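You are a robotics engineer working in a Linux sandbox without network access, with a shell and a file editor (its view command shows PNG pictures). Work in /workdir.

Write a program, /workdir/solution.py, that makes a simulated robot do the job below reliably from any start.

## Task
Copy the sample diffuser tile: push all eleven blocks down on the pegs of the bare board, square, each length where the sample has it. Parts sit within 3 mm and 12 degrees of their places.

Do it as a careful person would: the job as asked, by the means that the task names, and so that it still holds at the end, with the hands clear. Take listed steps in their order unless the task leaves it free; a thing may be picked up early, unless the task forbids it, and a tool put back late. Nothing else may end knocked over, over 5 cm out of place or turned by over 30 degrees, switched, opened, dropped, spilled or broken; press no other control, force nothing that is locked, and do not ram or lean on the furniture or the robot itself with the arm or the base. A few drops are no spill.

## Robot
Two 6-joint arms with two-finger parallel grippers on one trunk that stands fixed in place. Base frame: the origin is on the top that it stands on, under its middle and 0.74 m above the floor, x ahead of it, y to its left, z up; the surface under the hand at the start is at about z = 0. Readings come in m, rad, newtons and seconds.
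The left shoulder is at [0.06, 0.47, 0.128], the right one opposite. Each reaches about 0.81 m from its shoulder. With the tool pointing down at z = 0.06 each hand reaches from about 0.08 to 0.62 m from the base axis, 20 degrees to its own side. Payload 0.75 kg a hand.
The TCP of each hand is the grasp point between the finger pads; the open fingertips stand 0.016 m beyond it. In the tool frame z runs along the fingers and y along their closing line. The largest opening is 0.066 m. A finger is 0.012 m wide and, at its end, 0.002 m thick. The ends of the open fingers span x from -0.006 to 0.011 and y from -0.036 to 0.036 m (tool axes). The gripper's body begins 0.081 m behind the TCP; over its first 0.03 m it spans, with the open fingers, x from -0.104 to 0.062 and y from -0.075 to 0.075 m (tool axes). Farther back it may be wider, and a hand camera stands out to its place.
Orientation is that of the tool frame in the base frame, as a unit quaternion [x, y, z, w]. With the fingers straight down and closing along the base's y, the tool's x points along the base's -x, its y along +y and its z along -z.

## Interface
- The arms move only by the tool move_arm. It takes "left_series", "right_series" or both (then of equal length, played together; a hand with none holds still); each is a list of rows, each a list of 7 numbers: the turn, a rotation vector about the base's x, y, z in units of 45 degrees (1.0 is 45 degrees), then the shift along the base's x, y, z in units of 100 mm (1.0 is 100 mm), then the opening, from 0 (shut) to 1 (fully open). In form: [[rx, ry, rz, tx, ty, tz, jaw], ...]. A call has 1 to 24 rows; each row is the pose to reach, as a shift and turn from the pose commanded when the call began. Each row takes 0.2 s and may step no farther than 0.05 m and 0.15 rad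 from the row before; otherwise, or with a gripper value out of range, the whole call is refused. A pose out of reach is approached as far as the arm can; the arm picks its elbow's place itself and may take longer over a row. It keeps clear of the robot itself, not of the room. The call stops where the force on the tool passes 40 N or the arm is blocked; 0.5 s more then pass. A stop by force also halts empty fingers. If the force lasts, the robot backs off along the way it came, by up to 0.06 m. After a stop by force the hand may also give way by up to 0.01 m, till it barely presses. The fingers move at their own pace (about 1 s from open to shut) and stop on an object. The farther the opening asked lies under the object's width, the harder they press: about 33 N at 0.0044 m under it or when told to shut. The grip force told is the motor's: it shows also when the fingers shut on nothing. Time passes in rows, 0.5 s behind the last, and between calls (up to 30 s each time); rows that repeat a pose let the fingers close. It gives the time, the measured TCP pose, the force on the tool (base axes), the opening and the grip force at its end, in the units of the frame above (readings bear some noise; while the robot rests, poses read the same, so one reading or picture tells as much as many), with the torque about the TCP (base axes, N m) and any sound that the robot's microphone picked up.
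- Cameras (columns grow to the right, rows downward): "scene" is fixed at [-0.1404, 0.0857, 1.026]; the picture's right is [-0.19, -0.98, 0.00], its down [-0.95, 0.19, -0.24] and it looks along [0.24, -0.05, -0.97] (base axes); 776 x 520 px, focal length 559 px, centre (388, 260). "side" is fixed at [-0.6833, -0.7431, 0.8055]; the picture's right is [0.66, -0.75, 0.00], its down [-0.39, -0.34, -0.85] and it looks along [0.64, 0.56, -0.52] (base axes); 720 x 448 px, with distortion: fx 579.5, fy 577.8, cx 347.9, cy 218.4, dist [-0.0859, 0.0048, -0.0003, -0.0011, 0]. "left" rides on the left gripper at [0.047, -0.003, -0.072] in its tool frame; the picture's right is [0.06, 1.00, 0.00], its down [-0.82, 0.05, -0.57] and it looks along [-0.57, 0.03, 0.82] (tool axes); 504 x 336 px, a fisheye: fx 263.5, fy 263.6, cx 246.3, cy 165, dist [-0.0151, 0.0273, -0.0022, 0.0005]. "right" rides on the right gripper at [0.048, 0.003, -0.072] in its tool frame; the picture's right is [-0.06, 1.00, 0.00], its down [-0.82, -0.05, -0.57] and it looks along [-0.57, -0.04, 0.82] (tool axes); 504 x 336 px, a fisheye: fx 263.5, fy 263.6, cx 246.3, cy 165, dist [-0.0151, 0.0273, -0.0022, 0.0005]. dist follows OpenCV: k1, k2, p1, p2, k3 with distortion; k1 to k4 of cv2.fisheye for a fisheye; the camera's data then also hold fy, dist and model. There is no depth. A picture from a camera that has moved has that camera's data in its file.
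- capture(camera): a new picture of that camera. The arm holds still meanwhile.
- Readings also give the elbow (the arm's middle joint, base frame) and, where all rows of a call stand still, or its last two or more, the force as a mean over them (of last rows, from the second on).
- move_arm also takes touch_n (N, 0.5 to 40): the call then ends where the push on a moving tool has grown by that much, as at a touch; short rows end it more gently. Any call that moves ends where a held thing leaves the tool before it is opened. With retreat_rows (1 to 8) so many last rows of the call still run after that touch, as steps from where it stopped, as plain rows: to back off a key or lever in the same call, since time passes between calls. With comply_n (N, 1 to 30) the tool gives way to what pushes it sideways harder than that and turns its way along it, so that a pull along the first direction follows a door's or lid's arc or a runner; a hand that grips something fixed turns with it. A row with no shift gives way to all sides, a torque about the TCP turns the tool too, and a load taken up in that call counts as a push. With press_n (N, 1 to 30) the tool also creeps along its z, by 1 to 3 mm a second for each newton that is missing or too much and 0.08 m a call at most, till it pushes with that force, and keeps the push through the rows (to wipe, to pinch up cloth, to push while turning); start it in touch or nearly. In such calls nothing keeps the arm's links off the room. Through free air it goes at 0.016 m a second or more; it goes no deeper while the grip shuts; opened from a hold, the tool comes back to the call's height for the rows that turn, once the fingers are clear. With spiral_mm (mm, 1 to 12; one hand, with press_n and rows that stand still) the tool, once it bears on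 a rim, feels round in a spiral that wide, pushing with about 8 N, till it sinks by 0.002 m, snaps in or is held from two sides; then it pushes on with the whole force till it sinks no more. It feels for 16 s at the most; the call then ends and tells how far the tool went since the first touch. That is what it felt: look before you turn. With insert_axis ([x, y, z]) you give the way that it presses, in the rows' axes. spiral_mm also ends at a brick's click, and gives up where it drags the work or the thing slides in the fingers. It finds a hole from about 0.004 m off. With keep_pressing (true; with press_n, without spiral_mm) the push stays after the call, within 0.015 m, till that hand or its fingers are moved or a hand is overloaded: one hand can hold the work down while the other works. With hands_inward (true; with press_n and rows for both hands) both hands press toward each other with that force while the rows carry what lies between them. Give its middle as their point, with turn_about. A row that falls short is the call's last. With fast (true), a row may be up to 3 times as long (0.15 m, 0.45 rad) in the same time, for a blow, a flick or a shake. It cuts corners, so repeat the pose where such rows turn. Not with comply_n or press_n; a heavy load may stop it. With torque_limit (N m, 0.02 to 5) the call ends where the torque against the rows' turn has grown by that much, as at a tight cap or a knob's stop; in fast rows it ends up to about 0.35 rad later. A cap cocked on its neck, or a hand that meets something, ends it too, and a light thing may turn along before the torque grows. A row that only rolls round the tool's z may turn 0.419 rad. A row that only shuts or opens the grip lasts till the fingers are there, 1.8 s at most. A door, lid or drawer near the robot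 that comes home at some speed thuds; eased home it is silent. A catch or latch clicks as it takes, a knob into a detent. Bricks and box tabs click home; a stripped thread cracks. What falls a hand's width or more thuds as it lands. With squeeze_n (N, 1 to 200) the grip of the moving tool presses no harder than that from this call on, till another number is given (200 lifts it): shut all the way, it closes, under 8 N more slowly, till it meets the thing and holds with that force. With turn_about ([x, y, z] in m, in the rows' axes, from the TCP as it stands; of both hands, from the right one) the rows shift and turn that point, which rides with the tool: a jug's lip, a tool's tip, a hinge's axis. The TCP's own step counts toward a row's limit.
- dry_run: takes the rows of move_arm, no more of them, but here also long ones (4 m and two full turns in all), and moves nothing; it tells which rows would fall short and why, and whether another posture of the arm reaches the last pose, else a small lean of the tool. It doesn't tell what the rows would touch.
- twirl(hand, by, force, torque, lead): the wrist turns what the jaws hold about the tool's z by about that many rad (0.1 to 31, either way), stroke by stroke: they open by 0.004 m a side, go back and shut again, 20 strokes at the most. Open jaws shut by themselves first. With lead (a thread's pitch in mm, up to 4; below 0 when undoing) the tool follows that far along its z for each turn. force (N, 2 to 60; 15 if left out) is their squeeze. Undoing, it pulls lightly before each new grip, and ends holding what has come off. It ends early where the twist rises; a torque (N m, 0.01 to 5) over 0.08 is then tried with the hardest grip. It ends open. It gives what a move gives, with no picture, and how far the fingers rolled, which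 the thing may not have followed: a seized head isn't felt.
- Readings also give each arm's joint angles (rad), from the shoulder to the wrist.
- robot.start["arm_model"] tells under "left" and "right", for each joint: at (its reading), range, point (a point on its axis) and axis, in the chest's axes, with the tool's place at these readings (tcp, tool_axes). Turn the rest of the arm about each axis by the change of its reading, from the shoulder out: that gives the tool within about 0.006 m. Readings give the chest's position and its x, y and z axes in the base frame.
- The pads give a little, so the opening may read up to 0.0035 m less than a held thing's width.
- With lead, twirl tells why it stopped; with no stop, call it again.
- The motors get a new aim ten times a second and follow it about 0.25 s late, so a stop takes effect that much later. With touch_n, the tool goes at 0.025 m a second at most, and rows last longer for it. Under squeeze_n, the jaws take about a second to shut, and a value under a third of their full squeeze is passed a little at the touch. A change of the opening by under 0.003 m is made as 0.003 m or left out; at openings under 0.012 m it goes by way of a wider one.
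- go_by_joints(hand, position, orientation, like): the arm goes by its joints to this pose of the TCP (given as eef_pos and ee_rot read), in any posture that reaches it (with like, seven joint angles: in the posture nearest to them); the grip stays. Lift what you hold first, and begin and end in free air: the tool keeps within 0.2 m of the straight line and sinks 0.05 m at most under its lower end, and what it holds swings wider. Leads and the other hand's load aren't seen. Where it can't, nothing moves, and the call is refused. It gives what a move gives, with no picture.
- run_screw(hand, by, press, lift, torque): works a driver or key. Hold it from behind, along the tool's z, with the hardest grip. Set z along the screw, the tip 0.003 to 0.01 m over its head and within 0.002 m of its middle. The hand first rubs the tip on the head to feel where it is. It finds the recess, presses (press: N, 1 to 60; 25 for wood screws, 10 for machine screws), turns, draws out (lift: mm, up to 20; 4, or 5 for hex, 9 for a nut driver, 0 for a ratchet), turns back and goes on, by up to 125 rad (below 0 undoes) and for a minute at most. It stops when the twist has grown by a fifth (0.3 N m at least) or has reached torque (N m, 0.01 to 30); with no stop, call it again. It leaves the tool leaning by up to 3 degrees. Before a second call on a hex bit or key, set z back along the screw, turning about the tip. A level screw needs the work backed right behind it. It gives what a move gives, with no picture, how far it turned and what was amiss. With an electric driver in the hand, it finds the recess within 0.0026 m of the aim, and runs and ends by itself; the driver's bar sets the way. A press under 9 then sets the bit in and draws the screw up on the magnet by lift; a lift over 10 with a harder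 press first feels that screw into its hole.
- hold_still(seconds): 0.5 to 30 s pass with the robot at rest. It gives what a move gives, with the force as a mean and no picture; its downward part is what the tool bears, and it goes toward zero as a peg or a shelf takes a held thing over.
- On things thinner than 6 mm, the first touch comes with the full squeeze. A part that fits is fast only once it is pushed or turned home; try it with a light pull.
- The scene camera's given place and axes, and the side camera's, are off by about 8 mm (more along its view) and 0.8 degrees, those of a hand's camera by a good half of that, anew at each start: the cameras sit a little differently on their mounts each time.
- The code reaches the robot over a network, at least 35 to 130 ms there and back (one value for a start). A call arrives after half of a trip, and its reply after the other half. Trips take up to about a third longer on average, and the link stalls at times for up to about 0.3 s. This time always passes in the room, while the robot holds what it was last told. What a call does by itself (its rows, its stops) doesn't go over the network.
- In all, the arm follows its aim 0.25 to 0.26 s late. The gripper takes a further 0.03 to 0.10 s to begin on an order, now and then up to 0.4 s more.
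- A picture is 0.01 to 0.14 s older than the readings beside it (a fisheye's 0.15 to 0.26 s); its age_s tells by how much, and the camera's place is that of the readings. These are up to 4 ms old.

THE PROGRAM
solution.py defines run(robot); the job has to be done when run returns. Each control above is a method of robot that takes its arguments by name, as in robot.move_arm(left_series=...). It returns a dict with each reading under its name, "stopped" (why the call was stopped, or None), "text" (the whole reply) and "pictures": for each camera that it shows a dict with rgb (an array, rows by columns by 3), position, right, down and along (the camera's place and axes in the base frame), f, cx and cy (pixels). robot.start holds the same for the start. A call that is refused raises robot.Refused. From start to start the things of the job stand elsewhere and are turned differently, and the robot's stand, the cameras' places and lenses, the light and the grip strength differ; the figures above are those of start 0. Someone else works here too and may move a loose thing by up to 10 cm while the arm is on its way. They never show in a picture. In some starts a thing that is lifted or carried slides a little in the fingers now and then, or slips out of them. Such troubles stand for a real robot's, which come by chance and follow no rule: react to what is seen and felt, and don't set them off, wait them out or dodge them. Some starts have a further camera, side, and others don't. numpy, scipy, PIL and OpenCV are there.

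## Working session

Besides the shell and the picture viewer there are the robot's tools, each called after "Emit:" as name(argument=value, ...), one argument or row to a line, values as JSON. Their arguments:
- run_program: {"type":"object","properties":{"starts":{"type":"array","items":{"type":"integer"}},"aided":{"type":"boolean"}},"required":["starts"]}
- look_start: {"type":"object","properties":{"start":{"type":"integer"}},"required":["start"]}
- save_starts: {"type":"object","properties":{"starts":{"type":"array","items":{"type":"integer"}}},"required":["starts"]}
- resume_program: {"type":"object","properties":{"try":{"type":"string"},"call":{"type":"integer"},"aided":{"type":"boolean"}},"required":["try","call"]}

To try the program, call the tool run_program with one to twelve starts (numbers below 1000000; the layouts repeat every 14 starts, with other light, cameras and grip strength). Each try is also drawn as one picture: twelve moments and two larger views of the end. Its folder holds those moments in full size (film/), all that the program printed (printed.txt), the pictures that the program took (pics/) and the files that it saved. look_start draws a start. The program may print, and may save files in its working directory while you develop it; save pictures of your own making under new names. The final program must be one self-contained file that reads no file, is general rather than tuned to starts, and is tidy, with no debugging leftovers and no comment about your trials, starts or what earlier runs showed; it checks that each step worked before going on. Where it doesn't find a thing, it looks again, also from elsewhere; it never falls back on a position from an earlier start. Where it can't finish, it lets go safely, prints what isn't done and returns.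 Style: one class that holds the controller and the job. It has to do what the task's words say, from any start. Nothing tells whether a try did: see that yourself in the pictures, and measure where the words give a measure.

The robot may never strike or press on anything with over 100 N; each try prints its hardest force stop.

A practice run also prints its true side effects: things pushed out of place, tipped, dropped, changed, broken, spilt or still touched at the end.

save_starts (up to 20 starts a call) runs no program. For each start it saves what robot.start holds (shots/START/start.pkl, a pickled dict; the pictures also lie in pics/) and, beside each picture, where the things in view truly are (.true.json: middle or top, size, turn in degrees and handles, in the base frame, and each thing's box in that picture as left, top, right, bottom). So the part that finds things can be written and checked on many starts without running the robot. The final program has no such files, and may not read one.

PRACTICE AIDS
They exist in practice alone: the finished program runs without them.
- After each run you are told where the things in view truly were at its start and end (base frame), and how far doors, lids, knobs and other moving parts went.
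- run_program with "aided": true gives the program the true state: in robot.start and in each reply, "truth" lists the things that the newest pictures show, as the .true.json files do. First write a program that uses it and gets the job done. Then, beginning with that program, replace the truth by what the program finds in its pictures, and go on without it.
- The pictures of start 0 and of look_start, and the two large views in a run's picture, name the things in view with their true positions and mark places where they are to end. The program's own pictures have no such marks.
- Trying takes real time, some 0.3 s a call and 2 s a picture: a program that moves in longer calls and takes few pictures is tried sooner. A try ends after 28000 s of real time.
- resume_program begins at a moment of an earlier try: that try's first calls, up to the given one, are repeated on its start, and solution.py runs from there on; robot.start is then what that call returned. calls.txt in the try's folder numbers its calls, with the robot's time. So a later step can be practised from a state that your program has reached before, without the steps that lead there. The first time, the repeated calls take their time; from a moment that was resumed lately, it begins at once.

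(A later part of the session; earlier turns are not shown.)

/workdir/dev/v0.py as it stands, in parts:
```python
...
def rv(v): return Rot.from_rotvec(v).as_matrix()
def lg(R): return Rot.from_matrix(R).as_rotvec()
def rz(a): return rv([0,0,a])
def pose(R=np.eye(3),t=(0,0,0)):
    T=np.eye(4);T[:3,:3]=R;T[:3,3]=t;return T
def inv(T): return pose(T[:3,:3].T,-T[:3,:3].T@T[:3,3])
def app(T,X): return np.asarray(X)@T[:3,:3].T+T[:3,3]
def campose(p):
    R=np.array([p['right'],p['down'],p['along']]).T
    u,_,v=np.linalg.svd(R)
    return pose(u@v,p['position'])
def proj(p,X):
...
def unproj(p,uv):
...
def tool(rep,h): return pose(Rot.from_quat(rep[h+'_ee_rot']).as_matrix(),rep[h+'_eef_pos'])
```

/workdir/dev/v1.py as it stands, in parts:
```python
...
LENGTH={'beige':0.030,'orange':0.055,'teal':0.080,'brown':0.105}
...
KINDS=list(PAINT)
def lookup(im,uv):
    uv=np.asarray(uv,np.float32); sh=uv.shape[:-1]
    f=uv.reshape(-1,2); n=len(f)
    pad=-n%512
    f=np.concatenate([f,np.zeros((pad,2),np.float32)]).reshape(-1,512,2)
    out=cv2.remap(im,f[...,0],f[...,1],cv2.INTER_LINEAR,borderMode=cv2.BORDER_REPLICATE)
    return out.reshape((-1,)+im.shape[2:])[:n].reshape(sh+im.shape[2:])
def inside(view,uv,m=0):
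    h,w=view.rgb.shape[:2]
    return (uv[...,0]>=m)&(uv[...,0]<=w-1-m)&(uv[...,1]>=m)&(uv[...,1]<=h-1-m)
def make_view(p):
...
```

View /workdir/tmp/a.png

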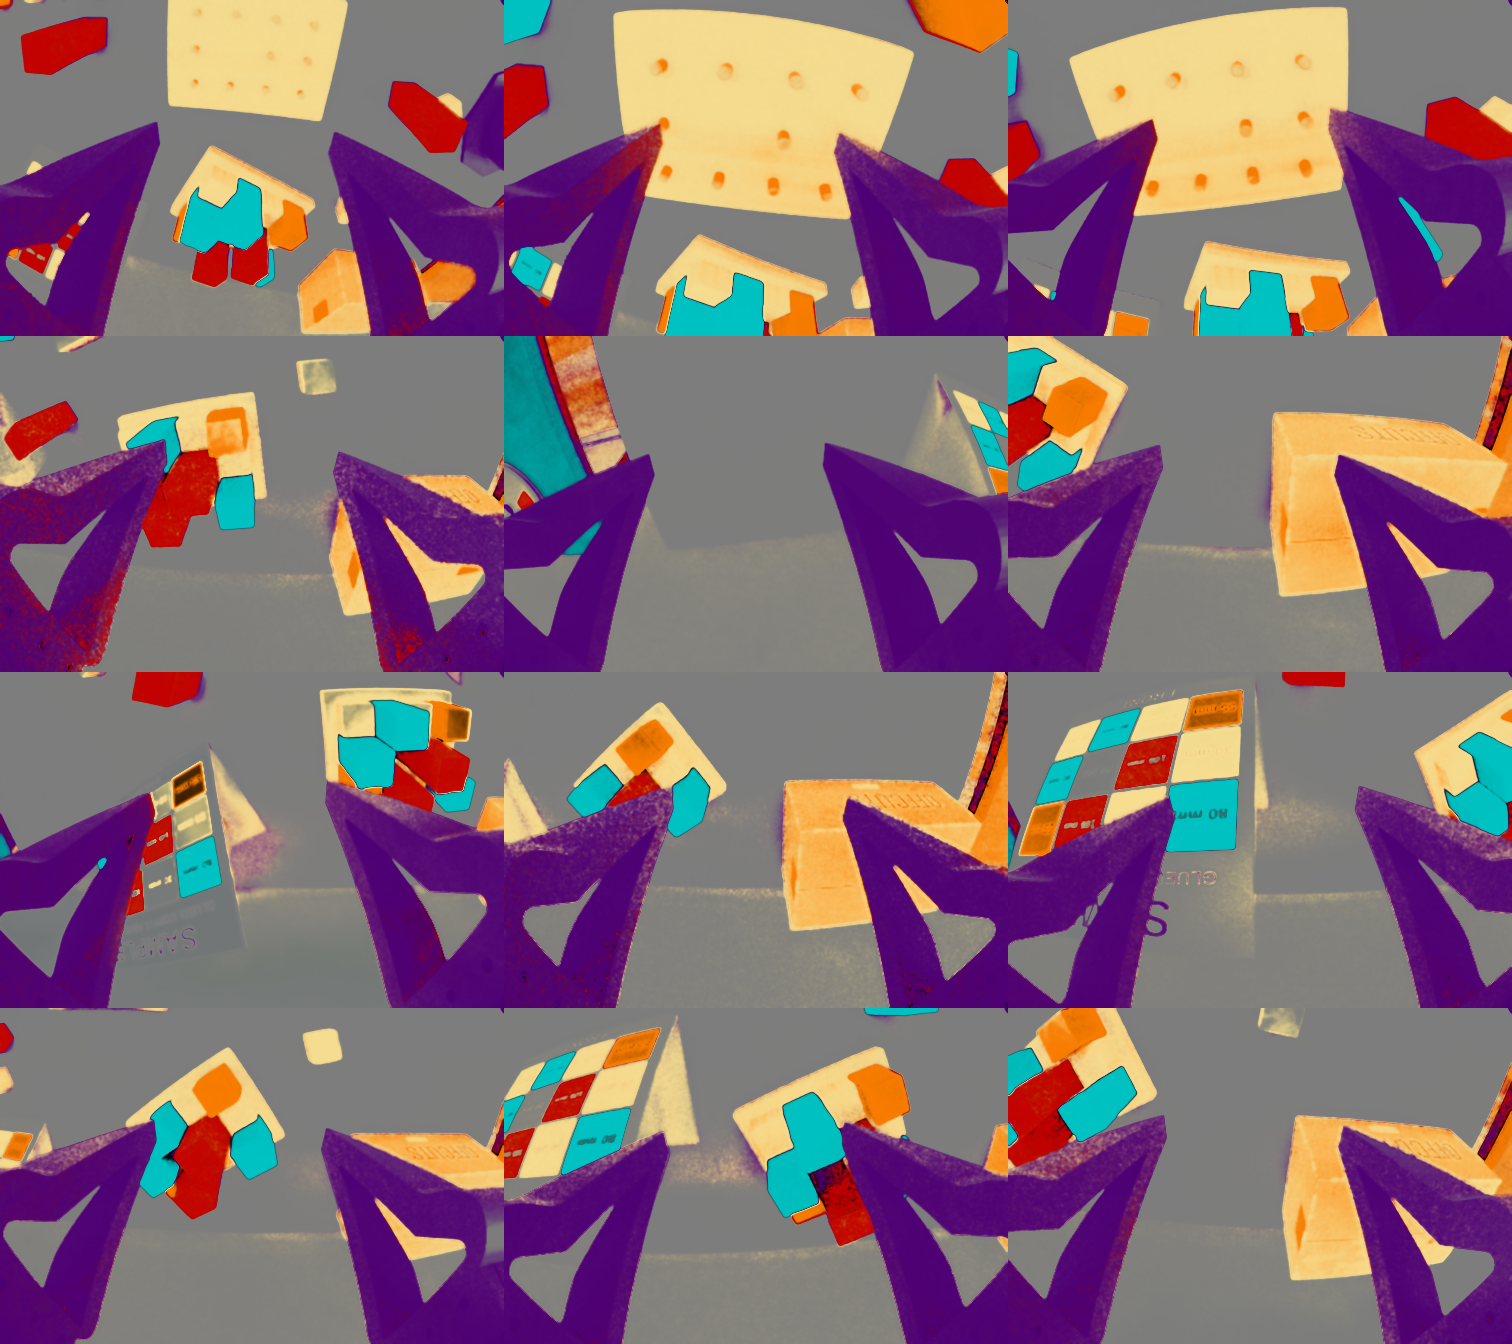

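View /workdir/tmp/b.png

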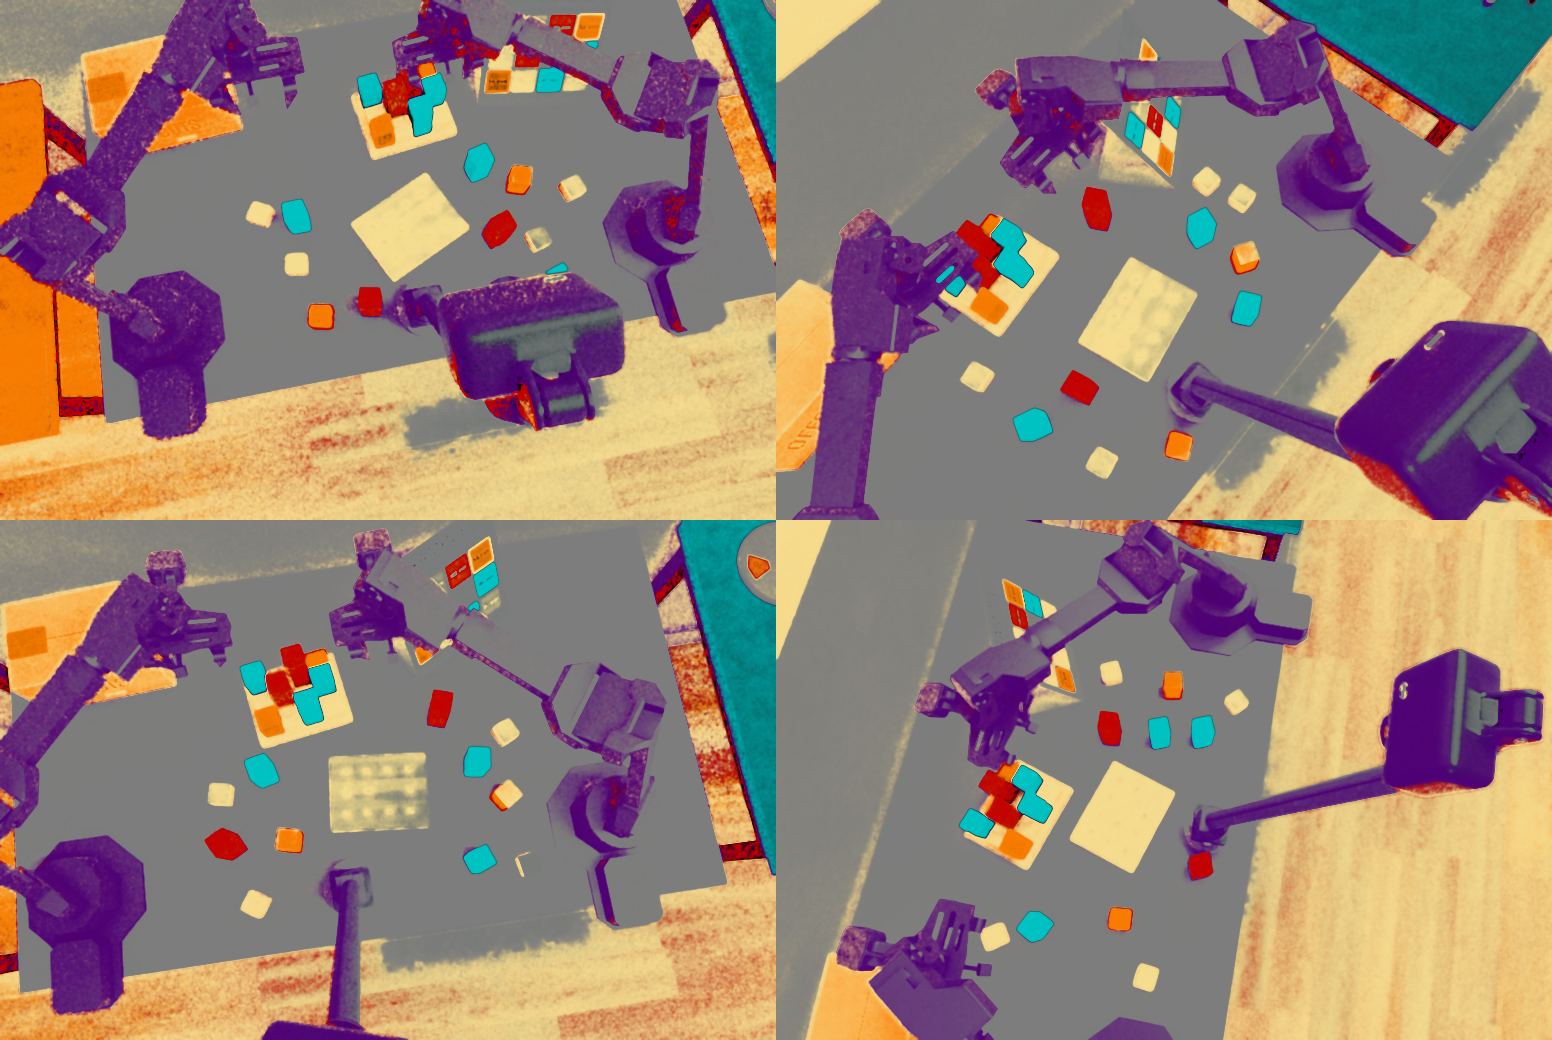

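```bash
cd /workdir/dev; cat > v2.py <<'E'
from v1 import *
def block(kind,T,**kw):
    return NS(kind=kind,T=T,lo=np.array([-SIDE/2,-SIDE/2,0]),hi=np.array([SIDE/2,SIDE/2,LENGTH[kind]]),**kw)
def plate(T,**kw):
    return NS(kind='beige',T=T,lo=np.array([-.069,-.088,0]),hi=np.array([.069,.088,THICK]),**kw)
def cast(bodies,eye,rays):
    best=np.full(len(rays),np.inf);who=np.full(len(rays),-1)
    for i,b in enumerate(bodies):
        R=b.T[:3,:3];o=(eye-b.T[:3,3])@R;d=rays@R
        with np.errstate(divide='ignore',invalid='ignore'):
            t0,t1=(b.lo-o)/d,(b.hi-o)/d
        near=np.minimum(t0,t1);tn=near.max(1);tf=np.maximum(t0,t1).min(1)
        hit=(tn<tf)&(tn>0)&(tn<best)
        best[hit]=tn[hit];who[hit]=i*3+near.argmax(1)[hit]
    return best,who
def outline(b,eye,f,gap):
    o=app(inv(b.T),eye);P=[];D=[]
    for k in range(3):
        i,j=(k+1)%3,(k+2)%3
        for si,sj in itertools.product((0,1),(0,1)):
            ci,cj=(b.lo,b.hi)[si][i],(b.lo,b.hi)[sj][j]
            if not((o[i]-ci)*(2*si-1)>0 or (o[j]-cj)*(2*sj-1)>0): continue
            p=np.zeros((2,3));p[:,i]=ci;p[:,j]=cj;p[:,k]=b.lo[k],b.hi[k]
            r=p-o;r/=np.linalg.norm(r,axis=1,keepdims=True)
            n=int(f*np.arccos(min(1,r[0]@r[1]))/gap)
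            if n<2: continue
            s=(np.arange(n)+.5)/n
            P.append(p[0]+s[:,None]*(p[1]-p[0]));D.append(np.tile(np.eye(3)[k],(n,1)))
    if not P: return np.zeros((0,3)),np.zeros((0,3))
    return np.concatenate(P),np.concatenate(D)
def see(view,X,T=None):
    return proj(view.p,app(inv(view.T if T is None else T),X))
def measure(view,bodies,use,reach,gap=3.0):
    eye=view.T[:3,3]
    parts=[outline(bodies[i],eye,view.p['f'],gap) for i in use]
    own=np.concatenate([np.full(len(p),i) for i,(p,d) in zip(use,parts)])
    P=np.concatenate([p for p,d in parts])
    X=np.concatenate([app(bodies[i].T,p) for i,(p,d) in zip(use,parts)])
    D=np.concatenate([d@bodies[i].T[:3,:3].T for i,(p,d) in zip(use,parts)])
    uv=see(view,X);tg=see(view,X+1e-4*D)-uv;tg/=np.linalg.norm(tg,axis=1,keepdims=True)+1e-12
    nm=tg[:,::-1]*[1,-1]
    ok=inside(view,uv,3)&(cast(bodies,eye,X-eye)[0]>0.995)&((X-eye)@view.T[:3,2]>0)
    if getattr(view,'mask',None) is not None: ok&=lookup(view.mask,uv)<0.5
    own,P,uv,tg,nm=own[ok],P[ok],uv[ok],tg[ok],nm[ok]
    if len(P)==0: return None
    off=np.array([-3,-.6,.6,3])
    rays=unproj(view.p,uv[:,None]+off[:,None]*nm[:,None])@view.T[:3,:3].T
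    who=cast(bodies,eye,rays.reshape(-1,3))[1].reshape(-1,4)
    clean=(who[:,0]==who[:,1])&(who[:,2]==who[:,3])
    s=np.arange(-reach-1,reach+1.01,.5)
    pts=uv[:,None]+s[:,None]*nm[:,None]
    prof=sum(lookup(view.rgb,pts+k*tg[:,None]) for k in(-1,0,1))/3
    g=np.linalg.norm(prof[:,2:]-prof[:,:-2],axis=2)
    lum=prof[:,1:-1].mean(2)
    a,b,c=g[:,:-2],g[:,1:-1],g[:,2:]
    peak=(b>a)&(b>=c)
    at=s[2:-2]+.25*(a-c)/np.where(peak,a-2*b+c,-1)
    st=b/np.sqrt(lum[:,1:-1]+10)
    w=peak*st**2/(st**2+0.7**2)*(st>0.3)
    pts=pts[:,2:-2]
    w=w*inside(view,pts,2)
    kinds=np.array([KINDS.index(x.kind) for x in bodies]+[0])
    stack=np.stack([view.prob[k] for k in KINDS],-1) if not hasattr(view,'stack') else view.stack
    view.stack=stack
    for side,col in((-2.5,0),(2.5,3)):
        q=pts+side*nm[:,None]
        pr=np.concatenate([lookup(np.ascontiguousarray(stack[...,:3]),q),lookup(np.ascontiguousarray(stack[...,3:]),q)],-1)
        kk=kinds[who[:,col]//3]
        m=np.take_along_axis(pr,kk[:,None,None].repeat(pr.shape[1],1),2)[...,0]
        w=w*np.where((who[:,col]<0)[:,None],0.25+0.75*m,0.05+0.95*np.minimum(1,2*m))
    top=np.argsort(-w,1)[:,:4]
    return NS(own=own,P=P,uv=uv,nm=nm,at=np.take_along_axis(at,top,1),w=np.take_along_axis(w,top,1),weight=np.where(clean,1,.25))
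def twist(T,x,c):
    R=rv(x[3:]);return pose(R@T[:3,:3],R@(T[:3,3]-c)+c+x[:3])
def fit(view,bodies,use,free,reaches=(12,6,3,2),gap=3.0):
    """free: list of (members, pivot, axes, sigma6); members: indices of bodies or 'eye' (with riders)."""
    x=np.zeros((len(free),6))
    T0=[b.T for b in bodies];C0=view.T
    def apply():
        for b,T in zip(bodies,T0): b.T=T
        view.T=C0
        for (mem,c,A,sg),xi in zip(free,x):
            xi=np.r_[A@xi[:3],A@xi[3:]]
            for i in mem:
                if i=='eye': view.T=twist(view.T,xi,c)
                else: bodies[i].T=twist(bodies[i].T,xi,c)
    prior=np.concatenate([1/np.maximum(f[3],1e-7)**2 for f in free])
    for reach in reaches:
        m=measure(view,bodies,use,reach,gap if reach<5 else gap*1.5)
        if m is None: return None
        for sig in np.geomspace(reach*.6,max(.45,reach*.17),4):
            X=np.zeros_like(m.P)
            for i in use: X[m.own==i]=app(bodies[i].T,m.P[m.own==i])
            uv=see(view,X);r0=((uv-m.uv)*m.nm).sum(1)
            G=np.stack([((see(view,X+1e-5*e)-uv)*m.nm).sum(1)/1e-5 for e in np.eye(3)],1)
            J=[]
            for mem,c,A,sg in free:
                sgn=np.isin(m.own,[i for i in mem if i!='eye'])*1.-('eye' in mem)
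                J.append(sgn[:,None]*np.c_[G@A,np.cross(X-c,G)@A])
            J=np.concatenate(J,1)
            d=m.at-r0[:,None]
            lk=m.w*np.exp(-.5*(d/sig)**2)
            tot=lk.sum(1)
            w=m.weight*tot/(tot+.08)
            r=(lk*d).sum(1)/(tot+1e-9)
            W=w/(max(sig,.45)*2)**2
            H=(J*W[:,None]).T@J+np.diag(prior)
            x+=np.linalg.solve(H,(J*W[:,None]).T@r-prior*x.ravel()).reshape(-1,6)
            apply()
    good=tot>0.1
    return NS(x=x,cov=np.linalg.inv(H),m=m,good=good,r=r,share={i:(good[m.own==i].sum(),(m.own==i).sum()) for i in use},rms=np.sqrt((w*r*r).sum()/(w.sum()+1e-9)))
def draw(view,res,k=3):
    im=cv2.resize(view.p['rgb'][:,:,::-1],None,fx=k,fy=k,interpolation=cv2.INTER_CUBIC)
    for uv,g in zip(res.m.uv,res.good):
        cv2.circle(im,tuple((((uv+.5)*k-.5)*16).round().astype(int)),14,(0,160,0) if g else (0,0,255),-1,cv2.LINE_AA,4)
    return im
E
cat > t4.py <<'E'
from v2 import *
import pickle,time
np.set_printoptions(precision=2,suppress=True,linewidth=200)
L=pickle.load(open('../runs/003_start2/log.pkl','rb'))
ims=[]
for i,(n,k,r) in enumerate(L):
    if n!='capture': continue
    h=k['camera'];v=make_view(r['pictures'][h]);Tt=tool(L[i-1][2],h)
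    B=[plate(pose(rz(np.radians(16)),(0.158,0.051,0)))]
    for t in r['truth']:
        if 'block' in t['name']:
            kind=[k for k,l in LENGTH.items() if abs(l-t['size'][2])<.002][0]
            B.append(block(kind,pose(rz(np.radians(t['yaw'])),t['centre'][:2]+[0])))
    t=time.time()
    res=fit(v,B,[0],[(['eye'],Tt[:3,3],np.eye(3),np.r_[[.01]*3,[.06]*3])],reaches=(40,20,10,5,3,2))
    print(h,Tt[:3,3],res.x[0,:3]*1000,np.degrees(res.x[0,3:]),res.share,res.rms,np.sqrt(np.diag(res.cov))*[1000,1000,1000,57,57,57],time.time()-t)
    res=fit(v,B,list(range(len(B))),[(['eye'],Tt[:3,3],np.eye(3),np.r_[[.0001]*3,[.00006]*3])],reaches=(2,))
    ims.append(draw(v,res,1))
cv2.imwrite('../tmp/a.png',np.vstack([np.hstack(ims[i:i+3]) for i in (0,3)]))
E
python3 t4.py
```

```text
left [0.16 0.05 0.22] [-6.87 -5.25  0.9 ] [-1.45 -1.63  2.92] {0: (np.int64(123), np.int64(123))} 0.13867986319910397 [2.5  2.15 0.39 0.54 0.62 0.2 ] 0.05212903022766113
left [0.14 0.05 0.15] [-9.37 -9.01  4.55] [-1.57 -1.84  2.74] {0: (np.int64(229), np.int64(255))} 0.22049107942132862 [0.66 0.86 0.21 0.3  0.23 0.15] 0.060846805572509766
left [0.14 0.05 0.09] [-9.74 -9.17  1.99] [-1.61 -1.79  2.56] {0: (np.int64(237), np.int64(376))} 0.2643174977580183 [0.22 0.4  0.13 0.18 0.12 0.09] 0.0735771656036377
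right [0.16 0.05 0.22] [-7.35 13.35 10.5 ] [ 4.75  1.71 -1.85] {0: (np.int64(118), np.int64(118))} 0.1522737699350785 [2.45 2.87 0.43 0.71 0.61 0.21] 0.05195307731628418
right [0.14 0.05 0.13] [-10.35   6.7   -3.72] [ 1.12  2.07 -3.21] {0: (np.int64(284), np.int64(328))} 0.2546327070778982 [0.35 0.55 0.19 0.21 0.16 0.06] 0.07073426246643066
right [0.14 0.05 0.09] [-10.86  14.46   8.52] [ 3.49  1.76 -3.34] {0: (np.int64(306), np.int64(358))} 0.2590403674379436 [0.26 0.37 0.16 0.17 0.15 0.08] 0.07436060905456543
```

View /workdir/tmp/a.png

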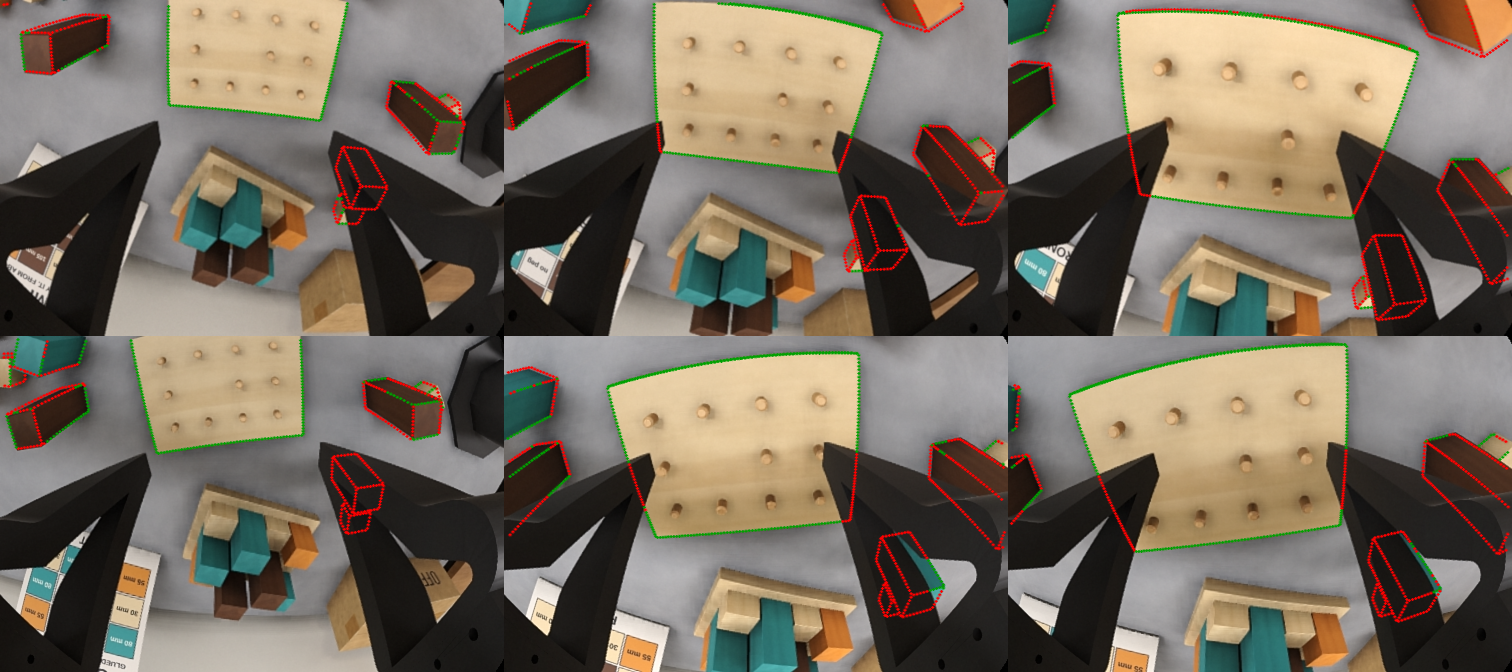

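```bash
cd /workdir/dev; cat > k0.py <<'E'
from v0 import *
JOINTS=[0,1,3,4,5,6]
def arm_of(start,h):
    m=start['arm_model'][h]
    chest=pose(np.array(start['chest axes']).T,start['chest position'])
    ax=np.array(m['axis'])[JOINTS]@chest[:3,:3].T
    u,_,v=np.linalg.svd(np.array(m['tool_axes']).T)
    return NS(at=np.array(m['at'])[JOINTS],range=np.array(m['range'])[JOINTS],point=app(chest,np.array(m['point'])[JOINTS]),
              axis=ax/np.linalg.norm(ax,axis=1,keepdims=True),home=chest@pose(u@v,m['tcp']))
def fk(a,q):
    T=np.eye(4);P=[];A=[]
    Rs=Rot.from_rotvec(a.axis*(q-a.at)[:,None]).as_matrix()
    for p,w,R in zip(a.point,a.axis,Rs):
        P.append(app(T,p));A.append(T[:3,:3]@w)
        T=T@pose(R,p-R@p)
    T=T@a.home;A=np.array(A)
    return T,np.r_[np.cross(A,T[:3,3]-np.array(P)).T,A.T]
def diff(A,B): return np.r_[A[:3,3]-B[:3,3],lg(A[:3,:3]@B[:3,:3].T)]
def ik(a,T,q):
    q=np.array(q,float)
    for _ in range(40):
        F,J=fk(a,q);e=diff(T,F)
        if np.abs(e).max()<1e-6: break
        d=np.linalg.solve(J.T@J+1e-6*np.eye(6),J.T@e)
        q=np.clip(q+d/max(1,np.abs(d).max()/.4),a.range[:,0],a.range[:,1])
    return q,np.abs(e).max()
E
cat > t5.py <<'E'
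from k0 import *
import pickle
np.set_printoptions(precision=2,suppress=True,linewidth=200)
L=pickle.load(open('../runs/003_start2/log.pkl','rb'))
for h in('left','right'):
    a=arm_of(L[0][2],h)
    print(np.linalg.norm(np.diff(a.point,axis=0),axis=1)*1000,np.linalg.norm(a.point[-1]-a.home[:3,3]))
    cmd=tool(L[0][2],h)
    for i,(n,k,r) in enumerate(L):
        if n=='move_arm' and h+'_series' in k:
            row=np.array(k[h+'_series'][-1]);cmd=pose(rv(row[:3]*np.pi/4)@cmd[:3,:3],cmd[:3,3]+row[3:6]/10)
            q=np.array(r[h+'_joint angles'])[JOINTS]
            qc,e=ik(a,cmd,q)
            qm,e2=ik(a,tool(r,h),q)
            print(i,diff(fk(a,q)[0],tool(r,h))*[1000,1000,1000,57,57,57],(qc-q)*1000,(qm-q)*1000,round(e,4))
E
python3 t5.py
```

```text
[ 48.   305.91 199.99 100.   104.81] 0.09491317084577881
1 [ 0.2  -0.13  0.06  0.02 -0.05  0.  ] [-1.   -1.3   0.01  2.41  0.71 -0.64] [-0.53 -0.42  0.57  0.77  0.43 -0.44] 0.0
2 [ 0.19 -0.24 -0.21  0.02  0.02 -0.04] [ -7.58   2.48 -15.67  10.63  -0.27   1.97] [ 0.43 -1.26  1.1  -0.27 -0.22  1.05] 0.0
4 [-0.32 -0.37  0.06  0.1   0.02 -0.01] [ -5.48   2.3    3.38  16.36 -10.67  -5.88] [-0.92 -2.12  3.28  0.07 -2.92 -0.75] 0.0
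6 [-0.09 -0.56  0.35 -0.08 -0.07 -0.08] [ -3.98   8.06  -2.71  15.81  -2.97 -15.05] [-0.92 -0.26  1.63  1.08  0.2   0.1 ] 0.0
8 [ 0.12 -0.16 -0.32  0.13  0.08 -0.08] [ -6.27   6.64  -7.6   15.82   1.37 -17.35] [ 0.63 -2.46  2.59 -0.98 -2.64  2.39] 0.0
9 [ 0.07 -0.14  0.1   0.02  0.06 -0.08] [ -8.57   7.22  -9.49  15.82   4.72 -19.64] [ 0.53 -0.66  1.36 -0.98 -1.21  2.28] 0.0
10 [ 0.07 -0.24  0.3   0.02  0.06 -0.08] [-10.87   7.82 -10.4   15.83   5.07 -21.94] [ 0.49 -0.72  2.17 -0.98 -1.96  2.24] 0.0
11 [ 0.06 -0.16 -0.25  0.03 -0.05 -0.08] [-13.16   6.42 -11.32  15.83   5.43 -22.23] [-0.42 -1.09  0.76  1.09 -0.09  0.6 ] 0.0
12 [-0.04 -0.46 -0.15  0.03 -0.05 -0.08] [-15.45   7.03 -12.25  15.84   5.79 -24.51] [-0.78 -1.82  2.22  1.09 -0.83  0.24] 0.0
13 [-0.08 -0.47 -0.31  0.03 -0.05 -0.02] [-13.74   5.65 -13.19  15.84   6.15 -23.8 ] [-0.84 -1.99  1.94  1.01 -0.36 -0.8 ] 0.0
14 [-0.08 -0.47 -0.21  0.03 -0.05 -0.14] [-11.45   5.03 -12.25  15.84   5.79 -19.51] [-0.84 -1.87  2.11  1.01 -0.66  1.2 ] 0.0
15 [-0.08 -0.47 -0.11  0.03 -0.05 -0.14] [ -9.16   4.42 -11.32  15.83   5.43 -17.23] [-0.84 -1.74  2.28  1.01 -0.95  1.2 ] 0.0
16 [-0.08 -0.57 -0.01  0.03 -0.05 -0.14] [ -6.87   3.82 -10.4   15.83   5.07 -14.94] [-0.89 -1.92  2.92  1.01 -1.4   1.16] 0.0
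17 [-0.08 -0.67  0.09 -0.08 -0.06 -0.14] [ -4.57   3.22  -9.49  15.82   4.72 -12.64] [-0.88 -0.88  1.68  0.91  0.78  1.2 ] 0.0
18 [-0.08 -0.67  0.19 -0.08 -0.06 -0.02] [ -2.27   2.64  -8.6   15.82   4.37 -12.35] [-0.89 -0.76  1.86  0.91  0.49 -0.8 ] 0.0
19 [ 0.16 -0.02 -0.36  0.03 -0.04 -0.02] [ -1.98   2.06  -9.71  15.81   4.03 -12.05] [-0.03 -0.85 -0.01  0.91  0.44  0.05] 0.0
20 [ 0.33  0.1  -0.38  0.03 -0.03  0.03] [ -2.42  -0.96  -9.11  15.82   2.45 -13.53] [ 0.5  -0.6  -0.44  0.73  0.61 -0.36] 0.0
21 [ 0.47 -0.52 -0.06 -0.15 -0.01  0.06] [ -2.86  -3.98  -5.52  14.84   2.89 -14.  ] [ 1.01 -0.32  0.29 -0.36  2.59  0.19] 0.0
22 [ 0.5   0.16 -0.52  0.09 -0.01  0.03] [ -3.3   -6.99  -6.94  15.85   1.33 -14.47] [ 0.99 -1.33  0.16  0.55 -0.26  0.19] 0.0
23 [ 0.53  0.15 -0.51  0.08 -0.01  0.03] [ -3.75 -10.    -2.38  15.86  -2.22 -14.95] [ 1.09 -1.36  0.22  0.46 -0.3   0.33] 0.0
24 [-0.49  0.04 -0.59  0.14  0.01 -0.08] [ -6.2  -13.    -2.83  15.87  -3.76 -15.43] [-1.25 -1.84  0.67  0.27 -1.27  0.05] 0.0
25 [-0.31  0.2  -0.66  0.08  0.01  0.03] [ -6.65 -16.    -3.29  15.89  -3.29 -15.91] [-0.67 -0.96 -0.93  0.08  0.45 -1.28] 0.0
26 [-0.19 -0.3   0.38 -0.03 -0.01  0.03] [ -6.2  -11.    -7.83  15.87  -1.76 -15.43] [-0.61  0.04  1.31  0.08 -0.8  -1.22] 0.0
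27 [-0.37 -0.33  0.28 -0.04  0.04  0.05] [ -5.75  -8.   -12.38  14.86  -0.22 -14.95] [-0.61 -0.08  1.14 -0.92 -0.5  -1.22] 0.0
28 [-0.25 -0.44  0.39 -0.04  0.05  0.05] [ -5.3   -4.99 -16.94  14.85  -0.67 -14.47] [-0.32 -0.34  1.92 -1.   -1.03 -0.9 ] 0.0
29 [-0.13 -0.16 -0.07  0.07  0.06 -0.06] [ -4.86  -1.98 -19.52  14.84   0.89 -14.  ] [-0.02 -1.36  1.82 -0.8  -1.91  1.31] 0.0
30 [-0.34 -0.4   0.1  -0.09  0.02 -0.06] [ -4.42   1.04 -19.11  14.82   2.45 -13.53] [-0.66  0.07  0.28 -0.72  1.2   0.65] 0.0
31 [-0.15 -0.46  0.34  0.02  0.03 -0.06] [ -3.98   4.06 -16.71  14.81   1.03 -13.05] [-0.35 -1.16  2.99 -0.45 -2.27  0.85] 0.0
32 [-0.15 -0.56  0.34 -0.09  0.01 -0.06] [ -3.98   2.87 -18.47  14.79   3.98 -13.  ] [-0.36 -0.23  1.59 -0.54  0.2   0.89] 0.0
33 [-0.24 -0.01  0.09  0.02  0.04 -0.06] [ -3.98   1.69 -17.25  14.77  -0.07 -12.94] [-0.28 -0.06  0.39 -0.63 -0.78  1.02] 0.0
34 [-0.2  -0.23  0.34 -0.09  0.02  0.05] [ -3.98   0.52 -17.03  14.75   0.88 -12.89] [-0.23  0.81  0.01 -0.74  0.74 -0.87] 0.0
35 [ 0.07 -0.25  0.01 -0.1   0.03  0.05] [ -3.98  -0.64 -16.83  14.73  -0.16 -12.83] [ 0.42  0.18 -0.23 -0.82  1.61 -0.19] 0.0
36 [ 0.23 -0.58 -0.48 -0.04  0.04  0.05] [ -3.98  -3.79 -16.64  14.71   1.8  -12.77] [ 0.65 -2.12  1.51 -0.82  1.17  0.05] 0.0
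37 [ 0.04 -0.2  -0.39  0.02  0.05  0.05] [ -3.98  -4.93 -17.46  14.69   0.76 -12.72] [ 0.41 -1.38  0.68 -0.92  0.25 -0.15] 0.0
38 [ 0.04 -0.1  -0.49  0.02  0.05  0.05] [ -3.98  -3.79 -15.64  14.71  -2.2  -12.77] [ 0.46 -1.2   0.05 -0.92  0.7  -0.11] 0.0
39 [ 0.04  0.2  -0.59  0.13  0.07  0.05] [ -3.98  -2.64 -13.83  14.73  -5.16 -12.83] [ 0.55 -1.64  0.35 -0.82 -1.15 -0.05] 0.0
40 [-0.44 -0.24 -0.51  0.02  0.04 -0.06] [ -5.98  -1.48 -12.03  14.75  -4.12 -12.89] [-0.82 -1.36  0.25 -0.72  0.66  0.55] 0.0
41 [-0.43 -0.03 -0.71  0.19  0.06 -0.06] [ -5.98  -0.31 -10.25  14.77  -4.07 -12.94] [-0.82 -2.82  1.71 -0.45 -2.33  0.44] 0.0
42 [-0.49 -0.11 -0.52  0.08  0.03 -0.12] [ -5.98   0.87  -8.47  14.79  -3.02 -12.  ] [-1.02 -1.58  0.54 -0.36 -0.39  1.2 ] 0.0
43 [-0.45  0.19 -0.42  0.13  0.04 -0.12] [ -5.98   2.06  -6.71  14.81  -4.97 -12.05] [-0.85 -1.18  0.27 -0.27 -1.53  1.34] 0.0
44 [ 0.3   0.05 -0.08  0.08 -0.05  0.07] [-11.08  -2.35 -10.69  12.45  -2.97 -12.38] [ 0.19 -0.96  1.13  1.13 -1.33 -0.76] 0.0
45 [ 0.15 -0.01 -0.15 -0.01  0.15 -0.04] [ -8.26  -5.35   3.22   5.37   1.88 -13.24] [ 1.78 -1.53  0.82 -1.88 -1.25  2.14] 0.0
[ 48.   305.93 200.05  99.98 104.72] 0.0950171037234876
46 [ 0.38 -0.24 -0.24  0.   -0.08  0.14] [  1.26   2.03 -10.57  -3.99   7.98   3.09] [ 0.67 -0.17 -0.6   0.06  2.22  3.18] 0.0
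47 [ 0.69  0.11  0.32  0.2  -0.06 -0.05] [  0.77  37.43 -80.73  20.77  35.97   7.1 ] [  1.07  25.74 -50.21   0.15  28.2   -0.34] 0.0004
49 [-0.02  0.25  0.77  0.16  0.01 -0.04] [  2.99 -17.56 -21.26  15.38  -0.01   2.06] [ 0.15  1.43  0.1  -0.68  1.13 -0.62] 0.0
51 [ 0.11 -0.04 -0.01 -0.1   0.03 -0.1 ] [  3.15 -13.21 -18.12  16.75  -1.26   2.29] [ 0.29 -1.41  2.45 -0.17 -2.81 -1.44] 0.0
53 [ 0.26 -0.3  -0.4  -0.14 -0.08 -0.1 ] [  1.26 -12.58 -23.23  16.83   2.25   0.4 ] [-0.09 -1.01  0.44  1.77 -1.62 -2.09] 0.0
54 [ 0.32 -0.   -0.5  -0.04  0.02 -0.1 ] [ -0.63 -11.93 -24.35  16.9    4.77  -1.49] [ 0.66 -1.13  0.33 -0.17  0.04 -1.06] 0.0
55 [ 0.32 -0.1  -0.6  -0.15  0.   -0.1 ] [ -2.52 -11.28 -25.5   16.98   5.29  -3.38] [ 0.47 -2.39  2.22  0.41 -2.51 -1.34] 0.0
56 [ 0.32 -0.1  -0.8  -0.15  0.   -0.1 ] [ -4.41 -10.62 -26.66  17.06   5.82  -5.27] [ 0.47 -2.5   1.75  0.41 -1.93 -1.34] 0.0
57 [-0.06  0.03  0.15 -0.03  0.09 -0.  ] [ -6.29  -7.95 -27.83  15.14   6.36  -7.16] [ 0.48 -0.56  1.52 -1.6  -1.64  0.65] 0.0
58 [-0.2   0.09  0.15  0.09  0.11  0.05] [ -5.18  -7.27 -29.02  15.21   6.9   -7.05] [ 0.41  0.87 -1.03 -2.16  1.39  1.64] 0.0
59 [-0.2   0.09 -0.05  0.09  0.11  0.05] [ -3.29  -7.95 -27.83  15.14   6.36  -5.16] [ 0.41  0.76 -1.5  -2.16  1.97  1.64] 0.0
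60 [-0.3   0.19 -0.15  0.09  0.11  0.05] [ -1.41  -8.62 -26.66  15.06   5.82  -3.27] [ 0.19  0.35 -1.11 -2.16  2.    1.42] 0.0
61 [-0.24  0.29 -0.24  0.09  0.08  0.05] [  0.48  -9.28 -25.5   14.98   7.29  -1.38] [ 0.06 -0.07 -0.69 -1.57  2.08  1.21] 0.0
62 [-0.28  0.15 -0.64  0.03  0.08  0.05] [  2.37  -9.93 -25.35  14.9    6.77   0.51] [ 0.03 -0.55 -1.19 -1.57  2.06  1.18] 0.0
63 [-0.17  0.32  0.41  0.14  0.07  0.05] [  4.26  -8.58 -24.23  14.83   6.25   2.4 ] [ 0.19  0.97 -0.34 -1.58  1.69  1.34] 0.0
64 [0.23 0.12 0.21 0.14 0.07 0.05] [  6.15  -9.21 -23.12  14.75   5.74   4.29] [ 1.    1.44 -1.84 -1.59  2.72  2.15] 0.0
65 [-0.21  0.17  0.21  0.03  0.05  0.05] [  4.43  -4.9  -30.67  14.73   8.98   4.62] [-0.06 -0.14  0.96 -1.01 -0.42  1.03] 0.0
66 [-0.13 -0.22  0.   -0.07 -0.01  0.05] [  4.7   -0.57 -38.29  14.71   8.26   4.96] [-0.31  0.05 -0.07  0.35 -1.09  0.59] 0.0
67 [0.03 0.14 0.3  0.03 0.05 0.06] [  4.98   3.81 -38.97  14.69   8.57   5.29] [ 0.4  -0.12  1.2  -1.01 -0.68  1.5 ] 0.0
68 [-0.   -0.08  0.29  0.03 -0.01  0.06] [  5.25   8.21 -38.73  14.67   7.92   5.62] [-0.04  0.98 -0.76  0.15  0.34  0.91] 0.0
69 [ 0.12 -0.2   0.2  -0.    0.12 -0.06] [  5.53  12.65 -37.56  14.65   8.3    3.95] [ 1.03  0.58 -0.33 -2.02 -0.57  0.25] 0.0
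70 [ 0.16  0.03 -0.03  0.01 -0.03 -0.06] [  5.8   12.12 -33.46  14.64   6.73   4.28] [ 0.1   0.03 -0.17  0.52  0.47 -0.96] 0.0
71 [ 0.19 -0.17  0.07 -0.04 -0.05 -0.06] [  5.53   7.65 -25.56  14.65   4.3    3.95] [ 0.    0.13  0.02  1.1  -0.74 -1.14] 0.0
72 [-0.18  0.16  0.07 -0.    0.08  0.  ] [  4.25   3.21 -22.73  14.67   4.92   3.62] [ 0.15 -0.73  1.54 -1.44 -1.05  0.31] 0.0
73 [-0.27  0.   -0.23 -0.    0.12  0.  ] [  3.98  -1.19 -19.98  14.69   4.57   3.29] [ 0.26 -0.22 -0.37 -2.02  0.26  0.48] 0.0
74 [-0.06  0.   -0.23 -0.03 -0.04 -0.  ] [  3.7   -5.56 -21.29  14.71   5.26   2.96] [-0.38 -0.4  -0.07  0.71  0.12 -0.51] 0.0
75 [-0.34 -0.21 -0.21 -0.03  0.03 -0.  ] [  3.43  -8.9  -20.67  14.73   3.98   2.62] [-0.42  0.54 -1.64 -0.44  0.58 -0.4 ] 0.0
76 [-0.06  0.03  0.11  0.05  0.01 -0.  ] [  3.15 -13.21 -25.12  14.75   7.74   2.29] [-0.03  0.64 -0.76 -0.24  0.92 -0.06] 0.0
77 [ 0.12  0.24 -0.19 -0.05 -0.06 -0.  ] [  3.15 -13.64 -27.71  14.74   6.77   2.34] [-0.26 -1.81  2.53  1.13 -1.43 -0.48] 0.0
78 [ 0.16  0.15 -0.4  -0.05 -0.02 -0.  ] [  3.15 -14.06 -30.33  14.73   7.8    2.39] [ 0.06 -1.62  1.53  0.55 -0.7  -0.07] 0.0
79 [ 0.24  0.32  0.05  0.01 -0.03 -0.  ] [  3.15 -12.47 -32.97  14.73   9.84   2.44] [ 0.16 -1.29  2.45  0.55 -0.95  0.04] 0.0
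80 [ 0.24  0.01  0.14  0.01  0.03 -0.12] [  3.15 -12.86 -33.62  14.72   6.9    2.49] [ 0.67 -0.08  0.62 -0.61 -0.49 -1.27] 0.0
81 [ 0.35 -0.18 -0.06 -0.05  0.07 -0.11] [  3.15 -13.24 -36.3   14.71   6.96   2.55] [ 1.15 -0.37  0.46 -1.18 -1.13 -0.7 ] 0.0
82 [ 0.39 -0.16 -0.36 -0.11  0.05 -0.11] [  3.15 -13.61 -36.    14.71   8.02   2.6 ] [ 1.02 -1.42  1.27 -0.61 -1.81 -0.91] 0.0
83 [ 0.46 -0.09 -0.27  0.01  0.03 -0.11] [  3.15 -13.24 -31.3   14.71   4.96   2.55] [ 1.13 -0.01 -0.88 -0.61  0.94 -0.8 ] 0.0
84 [ 0.43 -0.03  0.58 -0.01  0.08 -0.11] [  3.15 -10.86 -28.63  14.72   3.9    2.49] [ 1.35 -0.12  2.16 -1.39 -2.4  -0.48] 0.0
85 [ 0.52  0.06  0.39 -0.07  0.02 -0.11] [  3.15 -10.47 -25.97  14.73   3.85   2.44] [ 1.06 -1.38  3.73 -0.24 -3.54 -0.93] 0.0
86 [ 0.58  0.05  0.29  0.05  0.01 -0.11] [  3.15 -10.06 -23.33  14.73   2.8    2.39] [ 1.17  0.25  0.53 -0.24  0.03 -0.82] 0.0
87 [ 0.64  0.35 -0.    0.05 -0.03 -0.12] [  3.15  -9.64 -20.71  14.74   1.77   2.34] [ 0.98 -1.12  1.95  0.34  0.06 -1.09] 0.0
88 [ 0.59 -0.3  -0.7  -0.14  0.08 -0.12] [  3.15  -9.21 -22.12  14.75   1.74   2.29] [ 1.58 -1.69  0.65 -1.03 -1.56 -0.31] 0.0
89 [ 0.54 -0.1   0.17  0.07 -0.   -0.1 ] [ -13.52 -150.55  188.91   15.57  -41.48  -14.6 ] [  1.07  11.21 -21.75  -0.12  11.73  -0.69] 0.0219
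90 [-0.1  -0.12 -0.2  -0.11 -0.1   0.  ] [ -10.25   38.39 -172.88   11.96  135.34   -7.23] [-1.93  0.68 -1.25  2.68  0.68 -1.45] 0.0
```

```bash
cd /workdir/dev; cat > mk.sh <<'E'
#!/bin/bash
# concatenate dev modules into solution.py
cat "$@" | grep -v '^from [a-z][a-z0-9_]* import \*' > ../solution.py
python3 -m py_compile ../solution.py
E
chmod +x mk.sh
cat > x0.py <<'E'
import pickle, time
np.set_printoptions(precision=2,suppress=True,linewidth=200)
LOG=[]
U=np.array([1000,1000,1000,57.3,57.3,57.3])
def down(yaw): return rz(yaw)@np.diag([-1.,1,-1])
class X:
    def __init__(s,robot):
        s.r=robot; s.last=robot.start; s.jaw={'left':1.,'right':1.}
        LOG.append(('start',{},robot.start))
        s.arm={h:arm_of(robot.start,h) for h in s.jaw}
        s.cmd={h:tool(robot.start,h) for h in s.jaw}
        s.mount={h:inv(s.cmd[h])@campose(robot.start['pictures'][h]) for h in s.jaw}
        s.E={h:np.zeros(6) for h in s.jaw}
        s.truth={}
    def call(s,name,**kw):
        rep=getattr(s.r,name)(**kw)
        LOG.append((name,kw,rep))
        if 'left_eef_pos' in rep: s.last=rep
        if rep.get('stopped'): print(len(LOG)-1,'STOPPED',rep['stopped'])
        extra=[l for l in rep['text'].split('\n') if not l.startswith(('clock','left_','right_','chest','taken')) and 'joints allow' not in l]
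        if extra: print(len(LOG)-1,extra)
        return rep
    def q(s,h): return np.array(s.last[h+'_joint angles'])[JOINTS]
    def play(s,h,poses,**kw):
        for k in range(0,len(poses),24):
            c=s.cmd[h]
            rows=[[float(v) for v in np.r_[diff(T,c)[3:]/(np.pi/4),diff(T,c)[:3]*10,s.jaw[h]]] for T in poses[k:k+24]]
            rep=s.call('move_arm',**{h+'_series':rows},**kw)
            s.cmd[h]=poses[k:k+24][-1]
        return rep
    def line(s,A,B,step=0.04):
        d=diff(B,A)
        n=int(max(1,np.ceil(np.linalg.norm(d[:3])/step),np.ceil(np.linalg.norm(d[3:])/0.13)))
        return [pose(rv(d[3:]*(i+1)/n)@A[:3,:3],A[:3,3]+d[:3]*(i+1)/n) for i in range(n)]
    def dither(s,h,T,amp=1.,n=10,hold=1):
        q,e=ik(s.arm[h],T,s.q(h))
        A=np.array([10,18,-16,20,14,20])*1e-3*amp
        F0=fk(s.arm[h],q)[0]
        out=[]
        for i in range(n):
            out+=[shift(T,diff(fk(s.arm[h],q+A*(-1)**i*(1-i/n))[0],F0))]*hold
        return out+[T,T]
    def look(s,h):
        p=s.call('capture',camera=h)['pictures'][h]
        v=make_view(p);v.read=v.T@inv(s.mount[h])
        v.T=shift(v.read,s.E[h])@s.mount[h]
        return v
def shift(T,d): return pose(rv(d[3:])@T[:3,:3],T[:3,3]+d[:3])
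def bodies_of(truth):
    B=[]
    for t in truth:
        if 'board' in t['name']: B.insert(0,plate(pose(rz(np.radians(t['yaw']+90)),t['centre'][:2]+[0])))
        if 'block' in t['name']:
            kind=[k for k,l in LENGTH.items() if abs(l-t['size'][2])<.002][0]
            B.append(block(kind,pose(rz(np.radians(t['yaw'])),t['centre'][:2]+[0])))
    return B
E
cat > x1.py <<'E'
def run(robot):
    x=X(robot)
    try:
        B=bodies_of(robot.start['truth'])
        rng=np.random.default_rng(0)
        for h in ('right','left'):
            T=x.cmd[h].copy();T[2,3]=0.26;x.play(h,x.line(x.cmd[h],T))
            T=pose(down(0),(0.2,.3 if h=='left' else -.3,.26));x.play(h,x.line(x.cmd[h],T))
        for h in ('left',):
            T0=B[0].T@pose(down(0),(-.02,0,0.09))
            T=T0.copy();T[2,3]=.2
            x.play(h,x.line(x.cmd[h],T));x.play(h,x.line(x.cmd[h],T0))
            first=True
            for amp,n,hold in ((0,0,1),(1,10,1),(1.5,10,1),(1,10,2),(1,20,1),(1.5,20,1)):
                print('amp',amp,n,hold)
                for k in range(6):
                    T=shift(T0,np.r_[rng.normal(0,.002,3),rng.normal(0,.01,3)])
                    x.play(h,[T]+x.dither(h,T,amp,n,hold))
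                    v=x.look(h)
                    res=fit(v,B,[0],[(['eye'],v.read[:3,3],np.eye(3),np.r_[[.01]*3,[.06]*3])],reaches=(40,20,10,5,3,2) if first else (10,5,3,2))
                    first=False
                    true=v.T@inv(x.mount[h]);x.E[h]=diff(true,v.read)
                    print('  read-cmd',diff(v.read,T)*U,'true-read',x.E[h]*U,'true-cmd',diff(true,T)*U,'settle',(diff(v.read,tool(x.last,h))*U)[:3],round(res.rms,2))
    finally:
        pickle.dump(LOG,open('log.pkl','wb'))
E
./mk.sh v0.py v1.py v2.py k0.py x0.py x1.py
```

```text
(no output)
```

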